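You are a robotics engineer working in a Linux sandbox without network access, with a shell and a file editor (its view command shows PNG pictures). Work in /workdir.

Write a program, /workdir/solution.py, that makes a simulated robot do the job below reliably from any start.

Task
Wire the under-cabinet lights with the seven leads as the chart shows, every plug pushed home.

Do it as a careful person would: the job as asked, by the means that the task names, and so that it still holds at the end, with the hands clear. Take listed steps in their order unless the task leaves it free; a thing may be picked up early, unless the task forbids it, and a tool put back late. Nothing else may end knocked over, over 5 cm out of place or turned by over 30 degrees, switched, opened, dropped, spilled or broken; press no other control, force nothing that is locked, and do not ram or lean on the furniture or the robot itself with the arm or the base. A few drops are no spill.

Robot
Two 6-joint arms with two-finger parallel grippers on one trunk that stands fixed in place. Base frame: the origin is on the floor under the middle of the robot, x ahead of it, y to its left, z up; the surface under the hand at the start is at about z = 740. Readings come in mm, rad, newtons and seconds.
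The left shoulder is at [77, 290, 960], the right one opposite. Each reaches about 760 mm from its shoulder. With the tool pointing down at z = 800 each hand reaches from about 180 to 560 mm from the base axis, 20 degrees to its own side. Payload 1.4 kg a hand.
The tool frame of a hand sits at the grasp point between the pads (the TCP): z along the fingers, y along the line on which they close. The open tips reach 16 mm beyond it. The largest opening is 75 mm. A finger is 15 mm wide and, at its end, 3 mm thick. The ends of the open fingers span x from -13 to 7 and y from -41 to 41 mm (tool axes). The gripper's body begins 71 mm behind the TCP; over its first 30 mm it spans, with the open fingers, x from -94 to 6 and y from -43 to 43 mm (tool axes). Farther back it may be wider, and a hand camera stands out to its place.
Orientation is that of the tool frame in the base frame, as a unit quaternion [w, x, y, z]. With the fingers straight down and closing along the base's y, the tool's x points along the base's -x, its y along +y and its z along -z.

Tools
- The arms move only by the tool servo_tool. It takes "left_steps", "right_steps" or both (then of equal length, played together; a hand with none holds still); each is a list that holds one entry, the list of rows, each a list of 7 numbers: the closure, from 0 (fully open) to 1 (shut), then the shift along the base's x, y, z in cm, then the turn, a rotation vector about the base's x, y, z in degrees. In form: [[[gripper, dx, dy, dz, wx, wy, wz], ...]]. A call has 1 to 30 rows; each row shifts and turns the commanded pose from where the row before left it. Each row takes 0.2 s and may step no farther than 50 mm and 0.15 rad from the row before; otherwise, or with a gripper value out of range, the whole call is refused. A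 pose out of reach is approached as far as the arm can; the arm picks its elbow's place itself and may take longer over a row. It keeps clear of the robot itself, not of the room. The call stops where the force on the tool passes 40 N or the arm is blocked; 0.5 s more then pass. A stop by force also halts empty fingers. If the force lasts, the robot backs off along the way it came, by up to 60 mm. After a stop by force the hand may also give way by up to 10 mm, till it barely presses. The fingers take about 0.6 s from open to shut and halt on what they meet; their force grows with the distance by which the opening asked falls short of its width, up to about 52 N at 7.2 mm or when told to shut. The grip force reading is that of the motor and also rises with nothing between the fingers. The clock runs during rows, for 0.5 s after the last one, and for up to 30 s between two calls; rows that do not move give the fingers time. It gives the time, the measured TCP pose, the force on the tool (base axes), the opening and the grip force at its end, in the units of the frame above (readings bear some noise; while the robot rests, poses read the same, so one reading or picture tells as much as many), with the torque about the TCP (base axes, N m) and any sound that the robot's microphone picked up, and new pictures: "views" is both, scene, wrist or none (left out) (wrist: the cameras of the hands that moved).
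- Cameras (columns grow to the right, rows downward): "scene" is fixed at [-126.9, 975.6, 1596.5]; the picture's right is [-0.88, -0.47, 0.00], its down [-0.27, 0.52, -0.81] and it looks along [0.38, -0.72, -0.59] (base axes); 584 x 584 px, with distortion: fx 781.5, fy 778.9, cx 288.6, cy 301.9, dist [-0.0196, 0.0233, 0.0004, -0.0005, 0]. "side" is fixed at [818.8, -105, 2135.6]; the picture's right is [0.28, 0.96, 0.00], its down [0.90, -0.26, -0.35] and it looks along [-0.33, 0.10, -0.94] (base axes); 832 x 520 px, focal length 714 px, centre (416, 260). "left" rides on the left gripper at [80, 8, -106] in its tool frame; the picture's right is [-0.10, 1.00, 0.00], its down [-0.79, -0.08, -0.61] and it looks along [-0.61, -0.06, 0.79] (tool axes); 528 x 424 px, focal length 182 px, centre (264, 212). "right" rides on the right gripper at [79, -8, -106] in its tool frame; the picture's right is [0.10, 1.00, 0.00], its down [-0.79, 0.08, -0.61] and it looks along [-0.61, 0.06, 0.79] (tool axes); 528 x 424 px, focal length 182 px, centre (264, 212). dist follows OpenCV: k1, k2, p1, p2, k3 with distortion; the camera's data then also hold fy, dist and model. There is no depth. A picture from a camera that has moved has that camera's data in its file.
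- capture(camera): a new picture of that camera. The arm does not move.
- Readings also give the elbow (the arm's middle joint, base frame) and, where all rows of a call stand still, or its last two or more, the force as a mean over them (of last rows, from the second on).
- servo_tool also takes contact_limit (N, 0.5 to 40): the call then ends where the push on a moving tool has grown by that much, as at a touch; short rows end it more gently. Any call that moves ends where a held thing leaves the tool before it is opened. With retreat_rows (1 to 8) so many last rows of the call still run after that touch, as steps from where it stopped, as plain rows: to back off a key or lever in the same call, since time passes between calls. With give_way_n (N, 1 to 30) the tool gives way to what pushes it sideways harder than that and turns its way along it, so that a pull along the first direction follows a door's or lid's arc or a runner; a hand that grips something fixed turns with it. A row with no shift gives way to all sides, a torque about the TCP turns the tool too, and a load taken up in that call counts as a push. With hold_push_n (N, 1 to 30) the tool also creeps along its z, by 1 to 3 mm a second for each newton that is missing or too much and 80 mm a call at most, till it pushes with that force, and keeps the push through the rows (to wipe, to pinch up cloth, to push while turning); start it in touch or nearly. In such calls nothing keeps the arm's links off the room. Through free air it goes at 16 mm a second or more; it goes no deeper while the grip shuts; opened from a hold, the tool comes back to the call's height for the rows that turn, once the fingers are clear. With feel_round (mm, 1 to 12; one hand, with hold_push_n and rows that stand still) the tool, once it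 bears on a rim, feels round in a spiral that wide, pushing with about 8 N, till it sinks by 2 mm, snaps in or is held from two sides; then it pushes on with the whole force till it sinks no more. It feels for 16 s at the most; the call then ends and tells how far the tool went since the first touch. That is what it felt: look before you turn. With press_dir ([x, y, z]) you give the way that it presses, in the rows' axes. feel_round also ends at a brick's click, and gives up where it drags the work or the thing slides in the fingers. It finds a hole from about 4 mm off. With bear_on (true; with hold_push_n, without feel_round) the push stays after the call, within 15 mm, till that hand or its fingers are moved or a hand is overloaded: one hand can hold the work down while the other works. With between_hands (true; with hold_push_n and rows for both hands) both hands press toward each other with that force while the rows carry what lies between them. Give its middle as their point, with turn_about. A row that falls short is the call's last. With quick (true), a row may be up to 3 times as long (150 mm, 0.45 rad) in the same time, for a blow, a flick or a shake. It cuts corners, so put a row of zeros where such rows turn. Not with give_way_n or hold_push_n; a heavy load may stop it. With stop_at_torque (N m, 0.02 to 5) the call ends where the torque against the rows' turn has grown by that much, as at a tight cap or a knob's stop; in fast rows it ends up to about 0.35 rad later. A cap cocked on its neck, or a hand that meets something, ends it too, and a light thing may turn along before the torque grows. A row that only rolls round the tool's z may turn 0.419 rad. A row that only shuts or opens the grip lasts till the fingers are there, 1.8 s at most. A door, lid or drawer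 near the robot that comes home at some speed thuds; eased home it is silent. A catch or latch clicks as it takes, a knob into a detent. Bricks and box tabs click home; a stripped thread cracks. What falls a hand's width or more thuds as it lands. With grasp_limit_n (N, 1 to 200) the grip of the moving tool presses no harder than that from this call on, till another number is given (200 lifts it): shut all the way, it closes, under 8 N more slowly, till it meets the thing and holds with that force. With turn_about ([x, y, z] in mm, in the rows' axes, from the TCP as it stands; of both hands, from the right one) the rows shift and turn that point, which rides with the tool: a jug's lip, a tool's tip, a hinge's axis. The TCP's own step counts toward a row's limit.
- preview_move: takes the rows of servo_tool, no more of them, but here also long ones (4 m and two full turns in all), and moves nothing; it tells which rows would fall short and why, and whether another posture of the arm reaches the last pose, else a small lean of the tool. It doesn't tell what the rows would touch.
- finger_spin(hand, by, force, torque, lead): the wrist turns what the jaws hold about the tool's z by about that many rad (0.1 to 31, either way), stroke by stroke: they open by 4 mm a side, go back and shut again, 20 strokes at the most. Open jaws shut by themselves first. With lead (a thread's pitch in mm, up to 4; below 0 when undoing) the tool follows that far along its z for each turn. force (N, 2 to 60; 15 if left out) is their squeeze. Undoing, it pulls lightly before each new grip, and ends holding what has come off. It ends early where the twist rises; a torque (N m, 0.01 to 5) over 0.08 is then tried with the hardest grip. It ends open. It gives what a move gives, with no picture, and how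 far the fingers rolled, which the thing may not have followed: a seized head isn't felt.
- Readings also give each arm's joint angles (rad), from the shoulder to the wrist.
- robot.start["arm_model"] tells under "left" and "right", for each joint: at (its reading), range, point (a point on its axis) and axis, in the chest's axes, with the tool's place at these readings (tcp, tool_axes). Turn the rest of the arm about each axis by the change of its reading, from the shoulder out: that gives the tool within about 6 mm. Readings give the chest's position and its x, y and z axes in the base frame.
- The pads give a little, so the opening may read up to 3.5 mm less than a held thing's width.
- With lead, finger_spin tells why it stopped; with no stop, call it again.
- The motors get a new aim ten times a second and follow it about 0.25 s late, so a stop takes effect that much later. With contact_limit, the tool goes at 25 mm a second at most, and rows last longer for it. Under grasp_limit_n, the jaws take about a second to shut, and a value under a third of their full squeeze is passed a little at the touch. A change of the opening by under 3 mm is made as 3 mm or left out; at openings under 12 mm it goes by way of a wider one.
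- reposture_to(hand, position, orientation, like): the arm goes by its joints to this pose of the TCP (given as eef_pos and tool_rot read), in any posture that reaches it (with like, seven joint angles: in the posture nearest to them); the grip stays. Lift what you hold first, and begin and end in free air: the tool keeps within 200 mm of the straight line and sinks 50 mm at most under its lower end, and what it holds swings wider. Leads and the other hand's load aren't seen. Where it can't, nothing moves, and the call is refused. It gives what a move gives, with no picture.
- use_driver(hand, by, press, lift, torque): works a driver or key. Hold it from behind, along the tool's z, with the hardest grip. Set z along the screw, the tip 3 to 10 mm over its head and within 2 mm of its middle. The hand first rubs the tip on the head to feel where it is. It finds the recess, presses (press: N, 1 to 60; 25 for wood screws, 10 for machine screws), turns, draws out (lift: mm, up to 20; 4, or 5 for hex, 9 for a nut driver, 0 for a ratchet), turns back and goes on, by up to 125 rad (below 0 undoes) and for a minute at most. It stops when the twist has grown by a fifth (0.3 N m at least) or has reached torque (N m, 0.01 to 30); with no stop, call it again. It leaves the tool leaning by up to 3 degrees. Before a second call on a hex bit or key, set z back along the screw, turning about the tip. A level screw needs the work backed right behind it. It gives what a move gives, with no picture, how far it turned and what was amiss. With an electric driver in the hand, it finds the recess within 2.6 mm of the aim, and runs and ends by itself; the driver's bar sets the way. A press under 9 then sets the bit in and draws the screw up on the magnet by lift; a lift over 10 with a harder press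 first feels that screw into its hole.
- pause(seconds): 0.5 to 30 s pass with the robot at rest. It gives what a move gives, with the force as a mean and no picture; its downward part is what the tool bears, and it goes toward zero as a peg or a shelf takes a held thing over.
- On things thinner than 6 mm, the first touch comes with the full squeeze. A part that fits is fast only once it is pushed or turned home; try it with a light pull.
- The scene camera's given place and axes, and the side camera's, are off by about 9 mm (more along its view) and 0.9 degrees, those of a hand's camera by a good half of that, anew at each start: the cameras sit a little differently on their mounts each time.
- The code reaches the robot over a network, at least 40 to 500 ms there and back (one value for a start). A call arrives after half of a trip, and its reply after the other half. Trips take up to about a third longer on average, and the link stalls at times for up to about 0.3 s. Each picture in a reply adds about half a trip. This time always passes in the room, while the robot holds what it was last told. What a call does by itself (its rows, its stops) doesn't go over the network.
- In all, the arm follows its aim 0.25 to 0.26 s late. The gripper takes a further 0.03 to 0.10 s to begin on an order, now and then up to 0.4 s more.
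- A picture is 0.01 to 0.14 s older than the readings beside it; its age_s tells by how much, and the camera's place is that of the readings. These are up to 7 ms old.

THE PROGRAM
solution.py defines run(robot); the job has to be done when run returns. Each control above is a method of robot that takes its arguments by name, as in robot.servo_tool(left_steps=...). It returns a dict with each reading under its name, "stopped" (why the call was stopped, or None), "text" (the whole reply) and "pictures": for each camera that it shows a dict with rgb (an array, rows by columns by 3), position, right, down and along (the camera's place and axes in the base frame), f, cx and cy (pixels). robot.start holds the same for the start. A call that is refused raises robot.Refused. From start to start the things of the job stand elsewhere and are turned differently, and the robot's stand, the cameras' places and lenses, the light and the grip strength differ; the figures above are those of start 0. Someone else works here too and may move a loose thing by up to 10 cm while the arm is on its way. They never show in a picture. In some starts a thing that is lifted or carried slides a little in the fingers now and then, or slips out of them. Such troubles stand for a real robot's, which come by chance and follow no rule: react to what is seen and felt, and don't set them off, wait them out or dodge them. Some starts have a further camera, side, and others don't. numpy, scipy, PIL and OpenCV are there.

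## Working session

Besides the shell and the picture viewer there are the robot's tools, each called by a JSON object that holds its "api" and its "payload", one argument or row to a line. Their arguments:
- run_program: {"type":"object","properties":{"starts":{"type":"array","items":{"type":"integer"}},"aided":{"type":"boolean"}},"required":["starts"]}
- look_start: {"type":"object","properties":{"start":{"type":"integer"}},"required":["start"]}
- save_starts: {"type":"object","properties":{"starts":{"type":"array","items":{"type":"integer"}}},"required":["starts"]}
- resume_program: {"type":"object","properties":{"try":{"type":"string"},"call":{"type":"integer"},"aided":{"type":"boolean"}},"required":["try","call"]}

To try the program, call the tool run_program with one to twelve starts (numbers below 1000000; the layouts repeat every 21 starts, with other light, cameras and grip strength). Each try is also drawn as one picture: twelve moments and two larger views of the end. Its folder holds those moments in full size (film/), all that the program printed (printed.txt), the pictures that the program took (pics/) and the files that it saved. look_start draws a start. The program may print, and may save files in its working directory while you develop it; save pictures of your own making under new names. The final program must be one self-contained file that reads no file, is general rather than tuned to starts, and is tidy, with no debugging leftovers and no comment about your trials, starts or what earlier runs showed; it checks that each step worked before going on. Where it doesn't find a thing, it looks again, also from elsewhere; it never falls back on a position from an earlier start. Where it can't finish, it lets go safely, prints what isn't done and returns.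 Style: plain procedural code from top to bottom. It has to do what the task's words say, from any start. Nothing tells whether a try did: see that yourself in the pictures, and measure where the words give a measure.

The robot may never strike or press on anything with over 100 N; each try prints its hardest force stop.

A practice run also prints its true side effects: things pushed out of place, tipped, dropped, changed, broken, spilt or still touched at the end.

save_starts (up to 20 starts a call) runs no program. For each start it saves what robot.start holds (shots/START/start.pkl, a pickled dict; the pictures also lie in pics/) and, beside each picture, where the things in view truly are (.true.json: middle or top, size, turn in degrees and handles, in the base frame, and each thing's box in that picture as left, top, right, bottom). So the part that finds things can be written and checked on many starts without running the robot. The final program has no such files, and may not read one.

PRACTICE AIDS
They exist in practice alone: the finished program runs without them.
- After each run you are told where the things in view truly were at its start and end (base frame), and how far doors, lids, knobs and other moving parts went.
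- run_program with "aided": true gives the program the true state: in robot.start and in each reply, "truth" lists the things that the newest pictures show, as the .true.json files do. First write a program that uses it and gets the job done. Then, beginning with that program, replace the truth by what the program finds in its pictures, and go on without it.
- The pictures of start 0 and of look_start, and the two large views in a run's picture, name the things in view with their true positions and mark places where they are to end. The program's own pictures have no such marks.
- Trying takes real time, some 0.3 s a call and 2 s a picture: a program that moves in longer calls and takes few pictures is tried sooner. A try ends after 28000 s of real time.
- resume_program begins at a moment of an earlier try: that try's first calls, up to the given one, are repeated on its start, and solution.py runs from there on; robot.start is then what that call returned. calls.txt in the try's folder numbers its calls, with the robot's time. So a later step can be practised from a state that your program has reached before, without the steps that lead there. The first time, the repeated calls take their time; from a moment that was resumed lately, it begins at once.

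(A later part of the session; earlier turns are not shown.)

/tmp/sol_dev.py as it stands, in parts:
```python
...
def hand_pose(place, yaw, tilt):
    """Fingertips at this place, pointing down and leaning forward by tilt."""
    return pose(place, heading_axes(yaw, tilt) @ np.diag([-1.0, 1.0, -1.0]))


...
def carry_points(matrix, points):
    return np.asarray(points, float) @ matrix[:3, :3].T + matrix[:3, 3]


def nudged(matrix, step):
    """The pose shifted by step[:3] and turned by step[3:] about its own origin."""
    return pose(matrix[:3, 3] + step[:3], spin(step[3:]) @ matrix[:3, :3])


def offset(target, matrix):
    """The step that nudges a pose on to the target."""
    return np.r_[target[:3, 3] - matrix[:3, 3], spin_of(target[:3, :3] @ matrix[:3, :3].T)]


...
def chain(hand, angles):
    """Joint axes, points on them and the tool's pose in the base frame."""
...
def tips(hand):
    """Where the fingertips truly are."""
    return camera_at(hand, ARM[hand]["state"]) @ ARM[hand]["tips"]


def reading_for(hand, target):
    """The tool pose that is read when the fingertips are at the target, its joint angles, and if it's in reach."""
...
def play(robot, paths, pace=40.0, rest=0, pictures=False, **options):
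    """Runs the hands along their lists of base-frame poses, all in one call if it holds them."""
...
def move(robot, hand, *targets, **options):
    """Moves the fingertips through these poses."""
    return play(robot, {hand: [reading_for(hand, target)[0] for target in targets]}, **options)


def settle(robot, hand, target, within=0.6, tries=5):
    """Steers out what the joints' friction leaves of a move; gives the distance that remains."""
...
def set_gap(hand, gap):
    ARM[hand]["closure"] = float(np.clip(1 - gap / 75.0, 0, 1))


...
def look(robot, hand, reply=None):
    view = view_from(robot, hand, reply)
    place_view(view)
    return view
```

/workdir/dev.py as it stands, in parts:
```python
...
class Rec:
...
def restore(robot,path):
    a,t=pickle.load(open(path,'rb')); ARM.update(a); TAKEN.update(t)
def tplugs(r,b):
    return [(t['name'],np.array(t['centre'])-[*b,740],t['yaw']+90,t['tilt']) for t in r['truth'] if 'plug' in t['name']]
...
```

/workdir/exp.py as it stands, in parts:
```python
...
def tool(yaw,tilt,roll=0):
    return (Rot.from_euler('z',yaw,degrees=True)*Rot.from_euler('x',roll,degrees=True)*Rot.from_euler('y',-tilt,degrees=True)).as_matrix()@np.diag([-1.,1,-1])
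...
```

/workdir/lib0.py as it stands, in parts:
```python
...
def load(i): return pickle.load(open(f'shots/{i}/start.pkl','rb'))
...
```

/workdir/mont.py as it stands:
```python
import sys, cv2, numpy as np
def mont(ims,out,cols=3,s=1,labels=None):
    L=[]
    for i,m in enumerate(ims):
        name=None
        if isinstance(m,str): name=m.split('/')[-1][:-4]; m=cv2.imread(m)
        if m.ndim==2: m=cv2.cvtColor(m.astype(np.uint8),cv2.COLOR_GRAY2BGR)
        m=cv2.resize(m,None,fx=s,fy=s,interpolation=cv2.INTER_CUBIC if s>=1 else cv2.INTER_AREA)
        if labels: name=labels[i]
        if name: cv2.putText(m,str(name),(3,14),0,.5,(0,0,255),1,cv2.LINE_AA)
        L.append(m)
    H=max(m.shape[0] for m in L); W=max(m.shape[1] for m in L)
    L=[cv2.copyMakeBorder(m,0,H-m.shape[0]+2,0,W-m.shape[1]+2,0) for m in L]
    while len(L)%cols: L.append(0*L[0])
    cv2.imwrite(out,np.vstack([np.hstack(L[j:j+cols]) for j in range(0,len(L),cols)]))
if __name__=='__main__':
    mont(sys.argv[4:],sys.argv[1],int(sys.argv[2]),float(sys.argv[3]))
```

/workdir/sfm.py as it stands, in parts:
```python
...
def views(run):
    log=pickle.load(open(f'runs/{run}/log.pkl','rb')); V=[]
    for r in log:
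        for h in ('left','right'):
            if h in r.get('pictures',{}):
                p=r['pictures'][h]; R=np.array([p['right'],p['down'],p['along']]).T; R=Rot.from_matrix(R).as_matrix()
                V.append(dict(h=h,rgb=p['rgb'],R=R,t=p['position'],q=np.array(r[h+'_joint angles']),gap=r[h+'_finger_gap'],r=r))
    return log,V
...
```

```bash
cd /workdir; cat src/a_core.py; cat src/c_motion.py
```

```text
"""Wires the under-cabinet lights as the chart shows.

All places are in the batten's frame, in mm: x = 0 on the faces that bear the sockets,
y = 0 at the middle of the hub, z = 0 on the table. Poses are 4 x 4 matrices.
"""
import cv2
import numpy as np
from scipy.spatial.transform import Rotation

HANDS = ("left", "right")
SIDE = {"left": 1.0, "right": -1.0}
ARM = {}

# The units on the batten: middle (y), half width, colour.
UNITS = [(354.9, 38.3, "light"), (258.0, 38.3, "light"), (152.1, 53.7, "driver"), (0.0, 83.0, "hub"),
         (-147.0, 33.4, "switch"), (-251.0, 38.3, "light"), (-347.8, 38.3, "light"), (-444.6, 38.3, "light")]
SOCKETS = {"1 IN": 374.9, "1 OUT": 334.9, "2 IN": 278.0, "2 OUT": 238.0, "driver DC": 152.1,
           "hub A": 60.0, "hub DC": 20.0, "hub SWITCH": -20.0, "hub B": -60.0, "touch switch": -147.0,
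           "3 IN": -231.0, "3 OUT": -271.0, "4 IN": -327.8, "4 OUT": -367.8, "5 IN": -424.6, "5 OUT": -464.6}
SOCKET_Z = 41.0
TINT = {"light": (200, 198, 192), "hub": (135, 137, 140), "driver": (58, 56, 54), "switch": (50, 100, 175),
        "batten": (115, 85, 55), "table": (205, 190, 160), "label": (230, 230, 230),
        "steel": (160, 158, 150), "lens": (225, 222, 200)}
FOCAL = 181.8
CENTRE = np.array([263.5, 211.5])
CORNER = np.array([527, 423])


# ---------------------------------------------------------------- poses

def pose(place=(0, 0, 0), axes=None):
    matrix = np.eye(4)
    matrix[:3, 3] = place
    if axes is not None:
        matrix[:3, :3] = axes
    return matrix


def spin(vector):
    return cv2.Rodrigues(np.asarray(vector, float))[0]


def spin_of(axes):
    return Rotation.from_matrix(axes).as_rotvec()


def heading_axes(yaw, pitch=0.0, roll=0.0):
    """Axes whose x is turned by yaw and raised by pitch (degrees)."""
    return Rotation.from_euler("ZYX", [yaw, -pitch, roll], degrees=True).as_matrix()


def hand_pose(place, yaw, tilt):
    """Fingertips at this place, pointing down and leaning forward by tilt."""
    return pose(place, heading_axes(yaw, tilt) @ np.diag([-1.0, 1.0, -1.0]))


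def inverse(matrix):
    return pose(-matrix[:3, 3] @ matrix[:3, :3], matrix[:3, :3].T)


def carry_points(matrix, points):
    return np.asarray(points, float) @ matrix[:3, :3].T + matrix[:3, 3]


def nudged(matrix, step):
    """The pose shifted by step[:3] and turned by step[3:] about its own origin."""
    return pose(matrix[:3, 3] + step[:3], spin(step[3:]) @ matrix[:3, :3])


def offset(target, matrix):
    """The step that nudges a pose on to the target."""
    return np.r_[target[:3, 3] - matrix[:3, 3], spin_of(target[:3, :3] @ matrix[:3, :3].T)]


def yaw_of(vector):
    return np.degrees(np.arctan2(vector[1], vector[0]))


def wrap(degrees):
    return (degrees + 180.0) % 360.0 - 180.0


def unit(vectors):
    return vectors / (np.linalg.norm(vectors, axis=-1, keepdims=True) + 1e-9)


def cross_matrix(v):
    return np.array([[0, -v[2], v[1]], [v[2], 0, -v[0]], [-v[1], v[0], 0]])


# ---------------------------------------------------------------- the arms

JOINTS = [0, 1, 3, 4, 5, 6]
# What sets a true camera pose apart from the read one: the place of the arm's base (6), the camera's
# seat (6), the joints' zeros (6), their sag under load (4) and the play of the first joint (1).
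ERROR_MEAN = np.r_[-510, 0, -742, 0, -0.015, 0, np.zeros(12), np.radians([0.05, 0.03, 0.33, 0.85, -0.1])]
ERROR_SPREAD = np.r_[200, 200, 10, 0.008, 0.012, 0.02, [5] * 3, [0.007] * 3,
                     np.radians([0.7, 0.7, 0.7, 2, 2, 4]), np.radians([0.04, 0.06, 0.15, 0.4, 0.05])]
UNMODELLED = np.diag([0.7 ** 2] * 3 + [0.0025 ** 2] * 3)


def chain(hand, angles):
    """Joint axes, points on them and the tool's pose in the base frame."""
    model = ARM[hand]["model"]
    frame, axes, points = pose(ARM[hand]["chest"]), [], []
    for joint, angle in zip(JOINTS, angles):
        axis, point = unit(np.array(model["axis"][joint])), np.array(model["point"][joint])
        axes.append(frame[:3, :3] @ axis)
        points.append(carry_points(frame, point))
        turn = spin(axis * (angle - model["at"][joint]))
        frame = frame @ pose(point - turn @ point, turn)
    tool = pose(model["tcp"], Rotation.from_matrix(np.transpose(model["tool_axes"])).as_matrix())
    return np.array(axes), np.array(points), frame @ tool


def joints_for(hand, tool, angles=None):
    """Joint angles for a pose in the base frame, and whether they reach it with some room to spare."""
    limits = np.array(ARM[hand]["model"]["range"])[JOINTS]
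    low, high = limits[:, 0] + 0.04, limits[:, 1] - 0.04
    low[2] = 0.55
    if angles is None:
        angles = [-SIDE[hand] * np.arctan2(tool[1, 3] - 300 * SIDE[hand], tool[0, 3] - 60), 0.6, 1.6, 0.6, 1.57, 0]
    angles = np.array(angles, float)
    scale = np.array([1, 1, 1, 200, 200, 200.0])
    for _ in range(25):
        axes, points, now = chain(hand, angles)
        miss = offset(tool, now) * scale
        if np.linalg.norm(miss) < 0.05:
            return angles, True
        slope = np.c_[np.cross(axes, now[:3, 3] - points), axes].T * scale[:, None]
        step = np.linalg.solve(slope.T @ slope + 4 * np.eye(6), slope.T @ miss)
        angles = np.clip(angles + step / max(1.0, 2 * np.abs(step).max()), low, high)
    return angles, False


def posture(hand, angles, tool, swing):
    """All that the error model needs to know of a posture."""
    axes, points, _ = chain(hand, angles)
    masses = [(1, 0.9, (points[1] + points[2]) / 2), (2, 1.0, (points[2] + points[3]) / 2),
              (3, 0.45, (points[3] + points[4]) / 2), (4, 0.4, points[5]), (5, 0.6, points[5] + 50 * tool[:3, 2])]
    bend = np.c_[np.eye(6), np.zeros((6, 5))]
    for joint in range(1, 5):
        lever = sum(mass * (place - points[joint]) for link, mass, place in masses if link >= joint) / 1000
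        bend[joint, 5 + joint] = 9.81 * (axes[joint][1] * lever[0] - axes[joint][0] * lever[1])
    bend[0, 10] = swing
    return {"axes": axes, "points": points, "bend": bend, "tool": tool}


def true_camera(hand, state):
    """The camera's pose in the batten's frame, and its slope with respect to the arm's errors."""
    errors = ARM[hand]["errors"]
    base = nudged(np.eye(4), errors[:6])
    frame = base
    for axis, point, angle in zip(state["axes"], state["points"], state["bend"] @ errors[12:]):
        turn = spin(axis * angle)
        frame = frame @ pose(point - turn @ point, turn)
    camera = frame @ state["tool"] @ ARM[hand]["mount"] @ nudged(np.eye(4), errors[6:12])
    axes, points = state["axes"] @ base[:3, :3].T, carry_points(base, state["points"])
    slope = np.zeros((6, len(errors)))
    slope[:, :6] = np.eye(6)
    slope[:3, 3:6] = -cross_matrix(camera[:3, 3] - base[:3, 3])
    slope[:3, 6:9] = slope[3:, 9:12] = camera[:3, :3]
    slope[:, 12:] = np.c_[np.cross(axes, camera[:3, 3] - points), axes].T @ state["bend"]
    return camera, slope


def calibrate(hand):
    """Fits the arm's errors to all sightings of the batten so far."""
    arm = ARM[hand]
    for _ in range(2 if len(arm["sightings"]) > 6 else 4):
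        weight = np.diag(ERROR_SPREAD ** -2.0)
        pull = weight @ (ERROR_MEAN - arm["errors"])
        for state, seen, spread in arm["sightings"][:8] + arm["sightings"][8:][-50:]:
            camera, slope = true_camera(hand, state)
            miss, trust = offset(seen, camera), np.linalg.inv(spread + UNMODELLED)
            if len(arm["sightings"]) > 8:
                trust = trust / (1 + miss @ trust @ miss / 40)
            weight += slope.T @ trust @ slope
            pull += slope.T @ trust @ miss
        arm["doubt"] = np.linalg.inv(weight)
        arm["errors"] = arm["errors"] + arm["doubt"] @ pull


def camera_at(hand, state):
    """The modelled camera pose, set right by the latest sighting if that was near by."""
    camera = true_camera(hand, state)[0]
    near, rest = ARM[hand]["rest"]
    apart = offset(camera, near) / [90, 90, 90, 0.4, 0.4, 0.4]
    return camera @ nudged(np.eye(4), rest * np.exp(-apart @ apart))


def tips(hand):
    """Where the fingertips truly are."""
    return camera_at(hand, ARM[hand]["state"]) @ ARM[hand]["tips"]


def reading_for(hand, target):
    """The tool pose that is read when the fingertips are at the target, its joint angles, and if it's in reach."""
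    arm = ARM[hand]
    base = nudged(np.eye(4), arm["errors"][:6])
    tool, angles = inverse(base) @ target @ inverse(arm["mount"] @ arm["tips"]), None
    for _ in range(3):
        angles, within = joints_for(hand, tool, angles)
        swing = np.sign(angles[0] - arm["angles"][0]) if abs(angles[0] - arm["angles"][0]) > 0.006 else arm["swing"]
        tool = tool @ inverse(camera_at(hand, posture(hand, angles, tool, swing)) @ arm["tips"]) @ target
    return tool, angles, within


def take_readings(reply):
    for hand in HANDS:
        arm = ARM[hand]
        w, x, y, z = reply[hand + "_tool_rot"]
        arm["tool"] = pose(reply[hand + "_eef_pos"], Rotation.from_quat([x, y, z, w]).as_matrix())
        angles = np.array(reply[hand + "_joint angles"])[JOINTS]
        if abs(angles[0] - arm.get("angles", angles)[0]) > 0.005:
            arm["swing"] = np.sign(angles[0] - arm["angles"][0])
        arm["angles"] = angles
        arm["state"] = posture(hand, angles, arm["tool"], arm["swing"])
        arm["gap"] = reply[hand + "_finger_gap"]
        arm["force"] = np.array(reply[hand + "_contact_force"])


def set_up_arms(start):
    for hand in HANDS:
        ARM[hand] = {"model": start["arm_model"][hand], "chest": np.array(start["chest position"]), "swing": 0.0,
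                     "errors": ERROR_MEAN.copy(), "doubt": np.diag(ERROR_SPREAD ** 2), "sightings": [],
                     "rest": (np.eye(4), np.zeros(6)), "closure": 0.0}
    take_readings(start)
    for hand in HANDS:
        arm, picture = ARM[hand], start["pictures"][hand]
        axes = Rotation.from_matrix(np.transpose([picture["right"], picture["down"], picture["along"]])).as_matrix()
        arm["mount"] = inverse(arm["tool"]) @ pose(picture["position"], axes)
        arm["tips"] = inverse(arm["mount"]) @ pose([7.4, 0, 13.5])
        arm["aim"] = arm["tool"]


# ---------------------------------------------------------------- moving and looking

def play(robot, paths, pace=40.0, rest=0, pictures=False, **options):
    """Runs the hands along their lists of base-frame poses, all in one call if it holds them."""
    rows = {}
    for hand, path in paths.items():
        arm, rows[hand] = ARM[hand], []
        for aim in path:
            step = offset(aim, arm["aim"])
            count = int(np.ceil(max(np.linalg.norm(step[:3]) / pace, np.linalg.norm(step[3:]) / 0.13, 0.1)))
            rows[hand] += [[arm["closure"], *step[:3] / count / 10, *np.degrees(step[3:]) / count]] * count
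            arm["aim"] = aim
    length = max(map(len, rows.values())) + rest
    for hand in rows:
        rows[hand] += [[ARM[hand]["closure"], 0, 0, 0, 0, 0, 0]] * (length - len(rows[hand]))
    for first in range(0, length, 30):
        steps = {hand + "_steps": [np.array(rows[hand][first:first + 30], float).tolist()] for hand in rows}
        if pictures and first + 30 >= length:
            steps["views"] = "wrist"
        reply = robot.servo_tool(**steps, **options)
        take_readings(reply)
        if reply["stopped"]:
            for hand in rows:
                ARM[hand]["aim"] = ARM[hand]["tool"]
            break
    return reply


def move(robot, hand, *targets, **options):
    """Moves the fingertips through these poses."""
    return play(robot, {hand: [reading_for(hand, target)[0] for target in targets]}, **options)


def settle(robot, hand, target, within=0.6, tries=5):
    """Steers out what the joints' friction leaves of a move; gives the distance that remains."""
    arm = ARM[hand]
    for _ in range(tries):
        miss = offset(reading_for(hand, target)[0], arm["tool"])
        if np.linalg.norm(miss[:3]) < within and np.linalg.norm(miss[3:]) < 0.012:
            break
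        play(robot, {hand: [nudged(arm["aim"], miss)]})
    return np.linalg.norm(offset(target, tips(hand))[:3])


def set_gap(hand, gap):
    ARM[hand]["closure"] = float(np.clip(1 - gap / 75.0, 0, 1))


def view_from(robot, hand, reply=None):
    if reply is None or hand not in (reply.get("pictures") or {}):
        reply = robot.capture(camera=hand)
    return new_view(hand, reply["pictures"][hand])


def look(robot, hand, reply=None):
    view = view_from(robot, hand, reply)
    place_view(view)
    return view
```

```bash
cd /workdir; cat src/b_batten.py
```

```text
# ---------------------------------------------------------------- pictures

def project(camera, points):
    local = (np.asarray(points, float) - camera[:3, 3]) @ camera[:3, :3]
    return FOCAL * local[..., :2] / np.maximum(local[..., 2:], 1.0) + CENTRE


def rays(camera, pixels):
    flat = (np.asarray(pixels, float) - CENTRE) / FOCAL
    return np.concatenate([flat, np.ones_like(flat[..., :1])], -1) @ camera[:3, :3].T


def on_level(camera, pixels, height):
    ray = rays(camera, pixels)
    return camera[:3, 3] + ray * (height - camera[2, 3]) / np.minimum(ray[..., 2:], -1e-3)


def sample(image, pixels, how=cv2.INTER_LINEAR):
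    shape = pixels.shape[:-1]
    if pixels.size == 0:
        return np.zeros(shape + image.shape[2:], image.dtype)
    grid = np.asarray(pixels, np.float32).reshape(-1, shape[-1], 2)
    values = cv2.remap(image, grid[..., 0], grid[..., 1], how, borderMode=cv2.BORDER_REPLICATE)
    return values.reshape(shape + image.shape[2:])


def blur(image, sigma):
    return cv2.GaussianBlur(np.asarray(image, np.float32), (0, 0), sigma)


def peaks(profiles):
    """Place (in samples) and height of the highest peak of each row; no height where it is at an end."""
    index, row = 1 + np.argmax(profiles[:, 1:-1], 1), np.arange(len(profiles))
    before, top, after = profiles[row, index - 1], profiles[row, index], profiles[row, index + 1]
    shift = 0.5 * (before - after) / np.minimum(before - 2 * top + after, -1e-9)
    return index + np.clip(shift, -0.5, 0.5), np.where((top >= before) & (top >= after), top, 0.0)


def pixel_slope(camera, points, normals):
    """How far points move along image normals for each mm that they move in space."""
    local = (points - camera[:3, 3]) @ camera[:3, :3]
    slope = np.c_[normals, -np.sum(normals * local[:, :2], 1) / local[:, 2]] * FOCAL / local[:, 2:]
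    return slope @ camera[:3, :3].T


def clear_of_gripper(hand, gap):
    """The pixels that the hand's own gripper doesn't cover."""
    arm = ARM[hand]
    camera = inverse(arm["tips"])
    covered = np.zeros(CORNER[::-1] + 1, np.uint8)
    shapes = [[(x, y, z) for x in (-98, -6) for y in (-48, 48) for z in (-82, -112)]]
    for side in (1, -1):
        shapes.append([(x, side * (gap / 2 + y), z) for x, y, z in
                       [(0, 0, 0), (-6, 0, 0), (0, 3, 0), (-90, 0, -82), (0, 0, -82), (0, 17, -60), (0, 19, -80), (-90, 17, -82)]])
    for shape in shapes:
        cv2.fillConvexPoly(covered, cv2.convexHull(np.rint(project(camera, shape)).astype(np.int32)), 1)
    covered[330:, 170:360] = 1
    margin = 5 if "fingers" in arm else 21
    covered = cv2.dilate(covered, np.ones((margin, margin), np.uint8))
    covered[:2] = covered[-2:] = covered[:, :2] = covered[:, -2:] = 1
    return 1 - covered


def in_sight(view, pixels):
    return sample(view["clear"], pixels, cv2.INTER_NEAREST) > 0


def measure_fingertips(hand, views):
    """Finds where the fingertips lie before the camera, from pictures with the hand open."""
    arm = ARM[hand]
    grey = np.quantile([view["image"].mean(2) for view in views], 0.7, axis=0).astype(np.float32)
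    found = []
    for side in (1, -1):
        guess = project(inverse(arm["tips"]), [0, side * 39, 0])
        across, down = np.meshgrid(np.arange(-30, 30, 0.1), np.arange(-22, 36, 0.1))
        patch = sample(grey, guess + np.stack([across, down], -1))
        dark = patch < (np.quantile(patch[-100:], 0.2) + np.median(patch[:120])) / 2
        _, labels, stats, _ = cv2.connectedComponentsWithStats(dark.astype(np.uint8))
        finger = labels == 1 + np.argmax(stats[1:, cv2.CC_STAT_AREA])
        row = np.argmax(finger.sum(1) >= 28)
        found.append(guess + [np.mean(across[row + 15][finger[row + 15]]), down[row, 0]])
    ray = unit(rays(np.eye(4), found))
    apart = arm["tips"][:3, 1] * (views[0]["gap"] + FINGER_END)
    depth = np.linalg.lstsq(np.c_[ray[0], -ray[1]], apart, rcond=None)[0]
    middle = depth @ ray / 2
    if np.linalg.norm(middle - arm["tips"][:3, 3]) > 22:
        return False
    arm["tips"] = pose(middle, arm["tips"][:3, :3])
    arm["fingers"] = found
    return True


FINGER_END = 2.5


# ---------------------------------------------------------------- the batten

def batten_edges():
    """Points on the batten's clear edges: place, run, outward way, step in colour, whether only an outline."""
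    edges = []

    def line(first, last, count, outward, inside, outside, outline=False):
        first, last = np.array(first, float), np.array(last, float)
        for part in (np.arange(count) + 0.5) / count:
            edges.append((first + (last - first) * part, unit(last - first), outward,
                          unit(np.subtract(TINT[outside], TINT[inside])), outline))

    for y, half, kind in UNITS:
        if kind in ("light", "switch"):
            line((0, y - half + 5, 23.5), (0, y + half - 5, 23.5), 4, (0, 0, -1), kind, "batten")
            x, radius, z = (52.9, 26.4, 63.1) if kind == "light" else (53.2, 19.6, 63.8)
            for angle in np.radians(np.arange(0, 360, 30) if kind == "light" else np.arange(-90, 91, 30)):
                outward = np.array([np.cos(angle), np.sin(angle), 0])
                middle, run = np.array([x, y, z]) + radius * outward, np.cross([0, 0, 1], outward)
                line(middle - run, middle + run, 1, outward, *(("lens", "steel") if kind == "light" else ("steel", kind)))
        else:
            wide = 38.1 if kind == "driver" else 72.8
            for x, way in ((34.9, -1), (75.9, 1)):
                line((x, y - wide + 3, 61.4), (x, y + wide - 3, 61.4), 8, (way, 0, 0), "label", kind)
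            for way in (1, -1):
                line((38, y + way * wide, 61.4), (73, y + way * wide, 61.4), 3, (0, way, 0), "label", kind)
        for way in (1, -1) if kind != "driver" else ():
            line((6, y + way * half, 61), (60, y + way * half, 61), 4, (0, way, 0), kind, "batten", True)
            line((0, y + way * half, 26.5), (0, y + way * half, 53), 3, (0, way, 0), kind, "batten", True)
    line((2.7, -528, 0), (2.7, 419, 0), 60, (0, 0, -1), "batten", "table")
    for y, way in ((419.0, 1), (-528.7, -1)):
        line((2.7, y, 3), (2.7, y, 23), 3, (0, way, 0), "batten", "table", True)
    return [np.array(column) for column in zip(*edges)]


EDGES = batten_edges()
SOCKET_PLACES = np.array([(0.0, y, SOCKET_Z) for y in SOCKETS.values()])
TAKEN = {}


def behind_units(eye, points):
    low = np.array([(1.5, y - half + 1.5, 23.5) for y, half, _ in UNITS])
    high = np.array([(92, y + half - 1.5, 59.5) for y, half, _ in UNITS])
    way = (eye - points + 1e-6)[:, None]
    first, last = (low - points[:, None]) / way, (high - points[:, None]) / way
    return (np.maximum(np.minimum(first, last).max(2), 0) < np.maximum(first, last).min(2)).any(1)


def find_socket(view, camera, name, reach):
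    """The pixel at the middle of an empty socket, looked for within reach (mm); None if it doesn't show."""
    place = np.array([0, SOCKETS[name], SOCKET_Z])
    steps = np.arange(-22, 23) * 0.5
    across, up = np.meshgrid(steps, steps, indexing="ij")
    pixels = project(camera, place + np.stack([0 * up, across, up], -1))
    if not in_sight(view, pixels[12:33:10, 12:33:10]).all():
        return None
    patch = sample(view["image"], pixels, cv2.INTER_CUBIC)
    grey, size, least = patch.mean(2), 4.0, 4.0
    if name == "driver DC":
        radius = np.hypot(across, up)[10:35, 10:35]
        ring = np.exp(-((radius - 3.7) / 1.0) ** 2) - 0.45 * np.exp(-((radius - 3.7) / 2.2) ** 2)
        ring -= ring.mean()
        response, least = cv2.filter2D(grey, -1, ring / np.abs(ring).sum()), 0.6
    else:
        if name == "touch switch":
            grey, size = patch[..., 2] - 0.5 * patch[..., 0], 3.0
        elif name == "hub SWITCH":
            size, least = 2.6, 2.5
        response = blur(grey, 1.6 * size) - blur(grey, size)
    i, j = np.unravel_index(np.argmax(np.where(np.hypot(across, up) <= reach, response, -1e9)), response.shape)
    if response[i, j] < max(least, response[i - 1:i + 2, j - 1:j + 2].max()):
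        return None
    shift = peaks(np.array([response[i - 1:i + 2, j], response[i, j - 1:j + 2]]))[0] - 1
    return project(camera, place + [0, steps[i] + 0.5 * shift[0], steps[j] + 0.5 * shift[1]])


def match_batten(view, camera, reach, with_sockets):
    """Model points, image normals, where along these the picture has them, and their weights."""
    points, run, outward, colour, outline = EDGES
    eye = camera[:3, 3]
    pixels = project(camera, points)
    normals = unit((project(camera, points + run) - pixels) @ [[0, 1], [-1, 0]])
    out = np.sum((project(camera, points + outward) - pixels) * normals, 1)
    normals *= np.sign(out)[:, None]
    keep = in_sight(view, pixels) & (np.abs(out) > 0.12) & ((points - eye) @ camera[:3, 2] > 40)
    keep &= ~(outline & (np.sum((eye - points) * outward, 1) > -5)) & ~behind_units(eye, points)
    points, pixels, normals, colour = points[keep], pixels[keep], normals[keep], colour[keep]
    steps = np.arange(-reach - 1, reach + 1.01, 0.5)
    grid = pixels[:, None, None] + steps[:, None] * normals[:, None, None] \
        + np.array([-1.3, 0, 1.3])[:, None, None] * (normals @ [[0, 1], [-1, 0]])[:, None, None]
    profiles = np.einsum("nasc,nc->ns", sample(view["image"], grid, cv2.INTER_CUBIC), colour) / 3
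    index, height = peaks(profiles[:, 2:] - profiles[:, :-2])
    found = np.sum(normals * pixels, 1) + steps[1] + 0.5 * index
    rows = [np.c_[points, normals, found, np.ones(len(found))][height > 7]]
    for name, place in zip(SOCKETS, SOCKET_PLACES) if with_sockets else ():
        distance = np.linalg.norm(eye - place)
        if name not in TAKEN and distance < 330 and -eye[0] > 0.45 * distance:
            pixel = find_socket(view, camera, name, np.clip(reach * distance / FOCAL, 2.5, 5))
            if pixel is not None:
                rows.append([[*place, 1, 0, pixel[0], 5.0], [*place, 0, 1, pixel[1], 5.0]])
    rows = np.vstack(rows)
    return rows[:, :3], rows[:, 3:5], rows[:, 5], rows[:, 6], int(keep.sum())


def track_batten(view, guess, spread, reaches, camera=None):
    """The camera pose that best fits the batten's picture and the guess; how firmly, and how much of it matched."""
    camera = guess if camera is None else camera
    trust = np.linalg.inv(spread)
    for reach in reaches:
        points, normals, found, weights, tried = match_batten(view, camera, reach, reach <= 3)
        for scale in (0.7 * reach, 0.4 * reach, 0.25 * reach):
            miss = found - np.sum(project(camera, points) * normals, 1)
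            slope = pixel_slope(camera, points, normals)
            slope = np.c_[-slope, np.cross(slope, points - camera[:3, 3])]
            weight = weights / (1 + (miss / scale) ** 2) ** 2 / max(0.4, 0.5 * scale) ** 2
            firmness = slope.T * weight @ slope
            camera = nudged(camera, np.linalg.solve(firmness + trust, slope.T * weight @ miss + trust @ offset(guess, camera)))
    return camera, firmness, int(np.sum(np.abs(miss) < 0.6)), tried


def new_view(hand, picture):
    arm = ARM[hand]
    return {"hand": hand, "image": blur(picture["rgb"], 0.6), "gap": arm["gap"], "state": arm["state"],
            "clear": clear_of_gripper(hand, arm["gap"]), "camera": true_camera(hand, arm["state"])[0]}


def note_sighting(view, camera, firmness):
    arm = ARM[view["hand"]]
    arm["sightings"].append((view["state"], camera, np.linalg.inv(firmness + np.diag([1e-4] * 3 + [10.0] * 3))))
    calibrate(view["hand"])


def place_view(view):
    """Sets a picture's camera pose by the batten in it, and learns from that."""
    arm = ARM[view["hand"]]
    guess, slope = true_camera(view["hand"], view["state"])
    spread = slope @ arm["doubt"] @ slope.T + UNMODELLED
    reaches = (9, 6, 4, 3, 2, 2) if len(arm["sightings"]) < 5 else (3, 2, 2)
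    camera, firmness, matched, tried = track_batten(view, guess, spread, reaches)
    view["matched"] = (matched, tried)
    view["placed"] = matched >= max(25, 0.4 * tried)
    if view["placed"]:
        note_sighting(view, camera, firmness)
        rest = inverse(true_camera(view["hand"], view["state"])[0]) @ camera
        arm["rest"] = (camera, offset(rest, np.eye(4)))
    view["camera"] = camera_at(view["hand"], view["state"])


def first_sighting(view):
    """Finds the batten with nothing known of its place, starting from the blue touch switch."""
    arm = ARM[view["hand"]]
    image = view["image"]
    blue = (image[..., 2] > 1.35 * image[..., 0] + 8) & (image[..., 2] > 1.15 * image[..., 1])
    blue = cv2.morphologyEx(blue.astype(np.uint8), cv2.MORPH_CLOSE, np.ones((5, 5), np.uint8))
    _, _, stats, middles = cv2.connectedComponentsWithStats(cv2.erode(blue, np.ones((5, 5), np.uint8)))
    chance, best = np.random.default_rng(0), (0, 0, None, None)
    for blob in 1 + np.argsort(-stats[1:, cv2.CC_STAT_AREA])[:3]:
        guess, slope = true_camera(view["hand"], view["state"])
        spread = slope @ arm["doubt"] @ slope.T + UNMODELLED
        for _ in range(25):
            start = nudged(guess, np.r_[0, 0, 0, chance.normal(0, 0.035, 3)])
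            start[:2, 3] += [30, UNITS[4][0]] - on_level(start, middles[blob], 52)[:2] + chance.normal(0, 7, 2)
            camera, firmness, matched, tried = track_batten(view, guess, spread, (12, 9, 6, 4, 3, 2), start)
            if matched > best[0]:
                best = (matched, tried, camera, firmness)
        view["matched"] = best[:2]
        if best[0] >= max(70, 0.6 * best[1]):
            note_sighting(view, *best[2:])
            return True
    return False
```

```bash
cd /workdir; cat runs/006_start11/printed.txt | cut -c1-700; cat runs/005_start11/printed.txt | cut -c1-400 | head -50; ls runs; cat kin.py
```

```text
5 front 31.3 [-3.54  1.25 -0.54] [ 0.07  0.22 -0.  ] aim [1.96 0.26 2.6 ] F [0.3, -0.2, 0.0] 13.1  []
6 push 32.7 [ 0.6  -0.11  1.01] [-0.35  0.22 -0.23] aim [2.76 1.56 1.  ] F [-1.1, -0.4, 0.8] 13.1  []
7 push 34.2 [ 0.72 -0.3   1.49] [-0.28  1.29 -0.22] aim [7.36 1.76 0.6 ] F [-2.0, 0.3, 1.0] 13.1  []
8 hold 5 36.4 [ 1.86 -0.3   1.95] [-0.04  3.08 -0.18] aim [5.76 1.76 0.3 ] F [-4.2, 0.2, 4.0] 13.1  []
[('white plug', array([-22.3, 238. ,  43. ]), 1.0, 87)]
9 hold 10 38.7 [3.5  0.21 3.17] [ 0.23  6.03 -0.38] aim [ 3.46  1.36 -0.6 ] F [-8.2, -0.5, 6.4] 13.1  []
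[('white plug', array([-21.3, 238. ,  44. ]), 0.0, 84)]
10 hold 15 41.0 [4.63 0.1  4.23] [ 0.54 10.28 -0.58] aim [ 1.36  1.56 -1.2 ] F [-12.7, -0.5, 11.8] 13.1  []
[('white plug', array([-20.3, 238. ,  46. ]), 0.0, 79)]
11 hold 20 43.4 [5.71 0.45 5.59] [ 0.77 15.51 -0.67] aim [-0.84  1.36 -1.9 ] F [-16.3, -0.8, 14.5] 13.1  []
[('white plug', array([-20.3, 238. ,  48. ]), 0.0, 74)]
12 hold 25 45.7 [4.92 0.6  7.78] [ 1.08 22.21 -0.98] aim [-1.34  1.36 -3.1 ] F [-20.7, 1.3, 15.5] 13.1  []
[('white plug', array([-21.3, 238. ,  50. ]), 0.0, 67)]
13 hold 30 48.0 [-14.85   0.77  14.2 ] [ 1.11 34.3  -1.11] aim [0. 0. 0.] F [2.8, -0.7, -0.1] 13.1 stopped in row 8 (left hand): the arm was blocked (hand on something outside); the commanded pose is now the measured one ['stops so far: 1']
[('white plug', array([-38.3, 239. ,  54. ]), 0.0, 56)]
14 rest 49.7 [-2.85 -0.43 10.91] [ 0.79 31.46 -1.19] aim [-11.6   1.1   2.7] F [0.1, -0.3, 1.0] 13.1  ['stops so far: 1']
16 open 51.8 [-3.64 -2.56 10.59] [ 0.59 31.23 -1.25] aim [-12.2   3.    2.4] F [0.2, -0.3, 0.5] 29.8  ['stops so far: 1']
18 up 53.6 [-12.33   2.58  49.32] [ 0.44 -1.66  0.33] aim [-7.19 -2.52  0.59] F [2.2, 0.4, 0.1] 30.1  ['stops so far: 1']
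[]
--- 0 0
14 front 38.4 [-3.42 -0.28 -1.13] aim [ 0.78 -0.76  2.65] F [0.0, -0.3, -0.2] 13.1  []
16 push 40.1 [-0.81 -0.88  0.76] aim [ 2.88 -0.26  0.65] F [-0.6, -0.2, 0.3] 13.1  []
17 push 41.6 [ 0.35 -0.    1.03] aim [ 6.58 -1.16  0.45] F [-2.1, 0.2, 1.5] 13.1  []
18 push 43.0 [1.03 0.62 1.12] aim [10.68 -1.76  0.45] F [-4.4, 0.2, 2.0] 13.1  []
[('white plug', array([-22.3, 238. ,  43. ]), 1.0, 88)]
20 pull 45.7 [-22.55   1.56  -2.95] aim [ 2.58 -0.64  3.03] F [2.9, 0.6, -1.2] 13.1  []
--- 1.5 0
28 front 52.5 [-3.06  1.35  0.09] aim [ 2.07  0.18 -0.14] F [-2.0, -0.2, 0.2] 13.1  []
29 push 54.0 [0.77 0.21 0.57] aim [ 3.17  1.28 -0.64] F [-1.6, 0.3, 1.6] 13.1  []
30 push 55.4 [0.9  0.39 0.83] aim [ 7.77  1.08 -0.84] F [-3.3, -0.5, 1.7] 13.1  []
31 push 56.9 [1.17 0.41 1.24] aim [12.27  1.08 -1.14] F [-4.7, 0.1, 4.3] 13.1  []
[('white plug', array([-22.3, 238. ,  43. ]), 0.0, 88)]
33 pull 59.6 [-21.12   1.95  -1.01] aim [ 1.09 -0.49  1.04] F [1.1, 0.1, 0.1] 13.1  []
--- -1.5 0
45 front 69.8 [-3.99 -0.83 -1.38] aim [ 2.25 -2.16  3.39] F [1.3, 0.1, -0.4] 13.1  []
46 push 71.3 [-0.91 -1.72  0.7 ] aim [ 4.15 -1.26  1.29] F [-1.1, 0.3, -0.2] 13.1  []
47 push 72.8 [-0.28 -1.96  1.47] aim [ 8.25 -0.96  0.59] F [-2.3, 0.5, 1.3] 13.1  []
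48 push 74.2 [ 0.33 -1.66  1.41] aim [12.45 -1.26  0.69] F [-3.9, -0.2, 4.0] 13.1  []
[('white plug', array([-22.3, 238. ,  43. ]), 1.0, 88)]
50 pull 76.9 [-22.71  -0.94  -2.92] aim [ 2.61 -0.54  2.98] F [-0.3, -0.6, 0.1] 13.1  []
--- 0 1.5
63 front 88.1 [-3.53  0.35  0.78] aim [ 3.28 -0.26  3.92] F [0.0, -0.1, -0.4] 13.1  []
64 push 89.5 [-0.39  0.12  3.74] aim [5.08 0.04 0.92] F [-1.3, 0.2, -0.8] 13.1  []
65 push 91.0 [0.49 0.91 1.23] aim [ 8.98 -0.76  3.52] F [-1.4, 0.3, -0.6] 13.1  []
66 push 92.4 [0.76 1.22 1.5 ] aim [13.48 -1.06  3.32] F [-3.2, -0.1, 1.3] 13.1  []
[('white plug', array([-23.3, 238. ,  43. ]), 0.0, 88)]
68 pull 95.1 [-22.64   0.55  -1.24] aim [ 2.54 -0.54  2.82] F [0.7, -0.7, -0.5] 13.1  []
--- 0 -1.5
79 front 104.5 [-2.82 -0.31 -1.64] aim [1.59 0.83 1.77] F [-0.1, 0.2, -0.2] 13.1  []
80 push 106.0 [0.16 0.37 0.56] aim [ 3.49  0.13 -0.43] F [-1.0, -0.1, 1.1] 13.1  []
81 push 107.4 [0.38 0.91 0.88] aim [ 8.09 -0.27 -0.63] F [-2.6, 0.2, 2.5] 13.1  []
82 push 108.9 [0.98 0.92 1.15] aim [12.29 -0.27 -0.83] F [-4.1, -0.7, 4.8] 13.1  []
[('white plug', array([-22.3, 238. ,  43. ]), 1.0, 88)]
84 pull 111.5 [-21.61   1.1   -3.63] aim [ 1.55 -1.2   2.12] F [2.1, -0.3, -1.2] 13.1  []
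--- 3 0
94 front 120.4 [-2.72  3.18 -0.29] aim [2.12 0.68 0.91] F [-0.3, 0.4, -0.4] 13.1  []
95 push 121.8 [-0.84  2.87  0.05] aim [5.12 0.98 0.61] F [-0.7, 0.4, -0.4] 13.1  []
96 push 123.3 [-0.77  2.84 -2.06] aim [9.82 0.98 2.81] F [-1.8, 0.0, 0.7] 13.1  []
97 push 124.7 [-0.56  3.24 -5.18] aim [14.32  0.68  6.01] F [-2.9, -0.1, 0.2] 13.1  []
[('white plug', array([-24.3, 242. ,  35. ]), 0.0, 87)]
99 pull 127.4 [-22.65   2.93  -3.25] aim [2.53 0.09 3.32] F [0.3, 0.8, -1.0] 13.1  []
--- 0 -3
111 front 137.6 [-3.08  0.09 -3.53] aim [2.75 0.72 3.92] F [0.5, 0.0, -1.2] 13.1  []
112 push 139.0 [0.67 0.38 0.51] aim [ 3.95  0.42 -0.18] F [-0.9, 0.7, 1.1] 13.1  []
113 push 140.5 [0.87 0.68 0.69] aim [ 8.55  0.22 -0.28] F [-3.2, 0.1, 2.3] 13.1  []
114 push 141.9 [1.28 0.93 0.65] aim [12.85  0.02 -0.18] F [-4.6, 0.9, 4.8] 13.1  []
[('white plug', array([-22.3, 238. ,  43. ]), 1.0, 88)]
116 pull 144.6 [-21.49  -0.11  -6.24] aim [1.4  0.02 3.26] F [0.3, -0.2, 0.8] 13.1  []
002_start0
003_start11
003_start3
003_start7
004_start11
005_start11
006_start11
import numpy as np
from scipy.spatial.transform import Rotation as Rot
def fk(model,q,chest=np.array([0,0,960.])):
    R=np.eye(3); t=np.zeros(3)
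    for p,a,q0,qi in zip(model['point'],model['axis'],model['at'],q):
        a=np.array(a); n=np.linalg.norm(a)
        if n<.5: continue
        Ri=Rot.from_rotvec(a/n*(qi-q0)).as_matrix(); p=np.array(p)
        t=t+R@(p-Ri@p); R=R@Ri
    return R@np.array(model['tcp'])+t+chest, R@np.array(model['tool_axes']).T
def tool(yaw,tilt):
    return (Rot.from_euler('z',yaw,degrees=True)*Rot.from_euler('y',-tilt,degrees=True)).as_matrix()@np.diag([-1.,1,-1])
def ik(model,p,R,q=None):
    from scipy.optimize import least_squares
    idx=[0,1,3,4,5,6]; rg=np.array(model['range'])[idx]
    q0=np.array(model['at'] if q is None else q)
    def f(x):
        q=np.zeros(7); q[idx]=x; pp,RR=fk(model,q)
        return np.r_[pp-p,200*Rot.from_matrix(RR@R.T).as_rotvec()]
    r=least_squares(f,np.clip(q0[idx],rg[:,0]+1e-3,rg[:,1]-1e-3),bounds=rg.T)
    return r.x,np.linalg.norm(r.fun)
```

```bash
cd /workdir; cat > t3.py <<'E'
from dev import *
restore(None,'/workdir/runs/004_start11/state18.pkl'); h='left'
m=ARM[h]['model']
for k in m: print(k,m[k])
for tilt in (30,45):
    T=hand_pose([-23.3,238,37],0,tilt); tool,q,ok=reading_for(h,T); ax,pt,t=chain(h,q)
    print(q,ok,tool[:3,3]); print(pt-tool[:3,3])
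    tip=carry_points(tool,[7.4,0,13.5])+[23,0,4]
    J=np.c_[np.cross(ax,tip-pt)/1000,ax].T
    for K in ([80,80,80,10,10,10],[80,80,80,40,10,10],[80,80,80,20,10,10]):
        C=J@np.diag(1/np.array(K,float))@J.T
        Ct=C[:3,:3]; F=np.linalg.solve(Ct,[.0123,0,-.0008]); print(K,'F for 12.3mm',F,'rot',np.degrees(C[3:,:3]@F),' per N x: mm',C[:3,0]*1000,'deg',np.degrees(C[3:,0]))
E
python3 t3.py
```

```text
at [0.73461, 0.2241, 0.0, 1.52559, 1.38911, 1.57411, 0.73374]
range [[-2.58309, 3.01942], [-1.53589, 2.05949], [0.0, 0.0], [0.03491, 3.05433], [-1.53589, 1.53589], [0.03491, 3.10669], [-2.05949, 2.05949]]
point [[60.0, 300.0, -40.9], [74.8, 286.6, 0.0], [74.8, 286.6, 0.0], [118.4, 247.2, 257.4], [305.2, 78.5, 272.8], [334.7, 51.9, 199.0], [305.5, 78.4, 163.5]]
axis [[0.0, 0.0, -1.0], [0.6703, 0.7421, 0.0], [0.0, 0.0, 0.0], [0.6703, 0.7421, 0.0], [0.6703, 0.7421, 0.0], [0.7421, -0.6703, 0.0028], [-0.0043, -0.0007, 1.0]]
slides [False, False, False, False, False, False, False]
tcp [262.1, 78.5, 32.4]
tool_axes [[-1.0, 0.0007, -0.0043], [0.0007, 1.0, 0.0007], [0.0043, 0.0007, -1.0]]
[0.14 0.53 2.   0.08 1.64 0.22] True [485.98 241.91 794.72]
[[-426.18   57.99  124.38]
 [-406.41   55.2   165.28]
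 [-274.77   36.76  393.4 ]
 [ -85.85   10.33  228.47]
 [ -14.7     0.4   185.31]
 [ -30.03    4.96  134.72]]
[80, 80, 80, 10, 10, 10] F for 12.3mm [ 5.02 -0.3  -5.64] rot [-0.17 -2.46  0.32]  per N x: mm [ 8.14 -0.36  5.08] deg [-0.14 -1.77  0.13]
[80, 80, 80, 40, 10, 10] F for 12.3mm [10.07 -0.91 -8.59] rot [-0.18 -1.81  0.49]  per N x: mm [3.9  0.23 3.12] deg [-0.   -0.76  0.13]
[80, 80, 80, 20, 10, 10] F for 12.3mm [ 7.25 -0.57 -6.94] rot [-0.18 -2.17  0.4 ]  per N x: mm [5.31 0.04 3.77] deg [-0.05 -1.1   0.13]
[ 0.16  0.45  2.3  -0.41  1.68  0.21] True [481.71 240.78 795.43]
[[-421.91   59.12  123.67]
 [-402.21   55.9   164.57]
 [-288.45   37.44  402.12]
 [-141.72   13.66  198.41]
 [ -62.23    0.81  175.19]
 [ -63.93    5.04  122.32]]
[80, 80, 80, 10, 10, 10] F for 12.3mm [ 11.98  -0.82 -11.44] rot [-0.42 -2.07  0.36]  per N x: mm [ 6.8  -0.34  6.08] deg [-0.18 -1.59  0.15]
[80, 80, 80, 40, 10, 10] F for 12.3mm [ 15.72  -1.23 -12.8 ] rot [-0.42 -1.3   0.44]  per N x: mm [3.61 0.18 3.45] deg [-0.04 -0.72  0.15]
[80, 80, 80, 20, 10, 10] F for 12.3mm [ 13.86  -1.02 -12.12] rot [-0.42 -1.69  0.4 ]  per N x: mm [4.67 0.   4.33] deg [-0.09 -1.01  0.15]
```

```bash
cd /workdir; cat > solution.py <<'E'
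import sys; sys.path.insert(0,'/workdir')
from dev import *
K=np.array([80,80,80,10,10,10.])
def run(robot):
    robot=Rec(robot); restore(robot,'/workdir/runs/004_start11/state18.pkl'); b=(511.3,5.0); h='left'; out=[]
    y=SOCKETS['2 OUT']
    def at(d,dy=0,dz=0): return hand_pose([d-23.3,y+dy,SOCKET_Z-4+dz],0,30)
    def st(tag):
        r=robot.last; p=offset(tips(h),at(0)); print(robot.n,tag,r['t'],p[:3],np.degrees(p[3:]),'aim',offset(ARM[h]['aim'],ARM[h]['tool'])[:3],'F',r[h+'_contact_force'],r[h+'_finger_gap'],(r['stopped'] or ''),[l for l in r['text'].split('\n') if not l.startswith(('left','right','chest','t:','stopped'))])
    r=move(robot,h,at(-25,0,10),pictures=True); out.append(look(robot,h,r))
    move(robot,h,at(-3,.8,.8)); settle(robot,h,at(-3,.8,.8),.8,3); st('front')
    for k in range(2):
        play(robot,{h:[nudged(ARM[h]['aim'],np.r_[4.,0,0,0,0,0])]},pace=2.5,rest=2); st('push')
    tool,q,ok=reading_for(h,at(1,.5,1)); ax,pt,t=chain(h,q); tip=carry_points(tool,[7.4,0,13.5])+[23,0,4]
    tau=np.cross(ax,tip-pt)[:,0]/1000
    def cmd(f): return chain(h,q+tau*f/K)[2]
    for f in (3,6,9,12,15,18,21,24):
        r=play(robot,{h:[cmd(f-2),cmd(f-1),cmd(f)]},rest=3,pictures=True); st(f'ff {f}'); print([p for p in tplugs(robot.last,b) if p[1][2]>20], (q+tau*f/K-ARM[h]['angles']))
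        if r['stopped'] or offset(tips(h),at(0))[0]>8: break
    if not r['stopped']: play(robot,{h:[cmd(g) for g in np.linspace(f,0,8)[:-1]]+[reading_for(h,at(10,.5,1))[0]]},rest=2); st('rest')
    out.append(look(robot,h))
    set_gap(h,30); play(robot,{h:[ARM[h]['aim']]},rest=4); st('open')
    out.append(look(robot,h))
    ARM[h]['aim']=ARM[h]['tool']; move(robot,h,at(-20,0,50)); st('up'); out.append(look(robot,h)); print([p for p in tplugs(robot.last,b) if p[1][2]>20])
    pickle.dump(out,open('views.pkl','wb'))
E
```

```text
(no output)
```

{"api": "resume_program", "payload": {
  "try": "004_start11",
  "call": 18,
  "aided": true
}}

```text
start 11: the program ran to its end; ended at 44 s after 14 calls; force stops 0; side effects: none; picture: runs/007_start11/film.png
truly, at the start (base frame, mm): white lead middle [303.0, 254.0, 743.0]; white plug middle [379.0, 325.0, 747.0], turned -64.0 degrees; white plug middle [406.0, 271.0, 747.0], turned -63.0 degrees; white lead middle [242.0, 177.0, 744.0]; white plug middle [345.0, 203.0, 747.0], turned -92.0 degrees; white plug middle [343.0, 146.0, 747.0], turned -92.0 degrees; blue lead middle [343.0, 123.0, 743.0]; blue plug middle [448.0, 157.0, 747.0], turned -88.0 degrees; blue plug middle [450.0, 97.0, 747.0], turned -88.0 degrees; white lead middle [266.0, -60.0, 743.0]; white plug middle [349.0, 3.0, 747.0], turned -68.0 degrees; white plug middle [370.0, -51.0, 747.0], turned -71.0 degrees; white lead middle [262.0, -106.0, 745.0]; white plug middle [369.0, -112.0, 747.0], turned -108.0 degrees; white plug middle [347.0, -168.0, 747.0], turned -110.0 degrees; black lead middle [356.0, -289.0, 743.0]
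truly, at the end (base frame, mm): white lead middle [361.0, 231.0, 757.0]; white plug middle [383.0, 327.0, 747.0], turned -45.0 degrees; white plug middle [491.0, 243.0, 782.0], turned -89.0 degrees; white lead middle [242.0, 174.0, 743.0]; white plug middle [344.0, 202.0, 747.0], turned -88.0 degrees; white plug middle [343.0, 146.0, 747.0], turned -92.0 degrees; blue lead middle [343.0, 123.0, 743.0]; blue plug middle [448.0, 157.0, 747.0], turned -88.0 degrees; blue plug middle [450.0, 97.0, 747.0], turned -88.0 degrees; white lead middle [266.0, -60.0, 743.0]; white plug middle [349.0, 3.0, 747.0], turned -68.0 degrees; white plug middle [370.0, -51.0, 747.0], turned -71.0 degrees; white lead middle [262.0, -106.0, 745.0]; white plug middle [369.0, -112.0, 747.0], turned -108.0 degrees; white plug middle [347.0, -168.0, 747.0], turned -110.0 degrees; black lead middle [356.0, -289.0, 743.0]
3 front 29.6 [-2.64  0.52  0.73] [0.07 0.34 0.  ] aim [ 1.48  0.18 -0.15] F [-1.1, 0.1, -0.8] 13.1  []
4 push 31.0 [ 0.12 -0.38  1.02] [-0.11  0.48 -0.29] aim [ 2.68  0.98 -0.45] F [-1.3, 0.0, 1.7] 13.1  []
5 push 32.5 [ 0.35 -0.44  1.31] [-0.03  1.31 -0.28] aim [ 6.28  1.08 -0.65] F [-2.5, 0.3, 2.4] 13.1  []
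6 ff 3 34.3 [ 1.88 -0.39  1.67] [-0.41  0.23 -0.01] aim [22.07 -0.4  13.36] F [-3.3, 0.3, 0.9] 13.1  []
[('white plug', array([-22.3, 238. ,  42. ]), 1.0, 90)] [-0.   -0.01 -0.01 -0.08  0.01 -0.  ]
7 ff 6 36.2 [ 3.93 -0.33  2.1 ] [-0.26 -0.49  0.05] aim [42.06 -1.07 28.83] F [-5.0, 0.1, 0.1] 13.1  []
[('white plug', array([-21.3, 238. ,  42. ]), 1.0, 90)] [-0.   -0.01 -0.03 -0.13  0.02  0.  ]
8 ff 9 38.1 [ 5.4  -0.53  2.28] [-0.42 -1.06  0.24] aim [61.46 -1.49 46.48] F [-8.7, 0.7, -0.5] 13.1  []
[('white plug', array([-21.3, 238. ,  42. ]), 1.0, 90)] [-0.01 -0.02 -0.05 -0.2   0.02 -0.  ]
9 ff 12 40.6 [ 3.14 -0.64  0.95] [-0.38 -0.35  0.01] aim [0. 0. 0.] F [0.8, -1.2, -4.1] 13.1 stopped in row 6 (left hand): the arm was blocked; the commanded pose is now the measured one ['stops so far: 1']
[('white plug', array([-20.3, 238. ,  42. ]), 1.0, 90)] [-0.01 -0.03 -0.06 -0.28  0.03  0.  ]
11 open 42.7 [ 4.09 -0.04  0.65] [-0.46 -0.68  0.06] aim [-0.9 -0.2 -0.2] F [0.7, -0.8, -0.2] 30.1  ['stops so far: 1']
13 up 44.0 [-15.31   1.96  51.68] [ 0.03 -0.75  0.43] aim [-4.55 -1.99 -1.77] F [-0.1, 0.8, -0.3] 30.1  ['stops so far: 1']
[('white plug', array([-20.3, 238. ,  42. ]), 1.0, 90)]
```

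```bash
cd /workdir; ls runs/007_start11 runs/007_start11/film runs/007_start11/pics; cat runs/007_start11/calls.txt | cut -c1-250 | tail -16; python3 - <<'E'
import pickle,cv2,numpy as np
from mont import mont
V=pickle.load(open('runs/007_start11/views.pkl','rb'))
ims=[np.clip(v['image'][120:300,170:360],0,255).astype(np.uint8) for v in V]
mont(ims,'v/a.png',2,3)
E
```

```text
runs/007_start11:
calls.txt
film
film.png
pics
printed.txt
solution.py
views.pkl

runs/007_start11/film:
00_25s.png
01_25s.png
02_31s.png
03_31s.png
04_31s.png
05_36s.png
06_36s.png
07_43s.png
08_43s.png
09_43s.png
10_44s.png
11_44s.png

runs/007_start11/pics:
024_left.json
024_left.png
025_left.json
025_left.png
031_left.json
031_left.png
032_left.json
032_left.png
034_left.json
034_left.png
035_left.json
035_left.png
036_left.json
036_left.png
039_left.json
039_left.png
041_left.json
041_left.png
17 25.1 s servo_tool
18 26.2 s servo_tool
19 27.8 s servo_tool
20 28.7 s servo_tool
21 29.6 s servo_tool
22 31.0 s servo_tool
23 32.5 s servo_tool
24 34.3 s servo_tool
25 36.2 s servo_tool
26 38.1 s servo_tool
27 40.6 s servo_tool
28 40.8 s capture
29 42.7 s servo_tool
30 42.8 s capture
31 44.0 s servo_tool
32 44.1 s capture
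```

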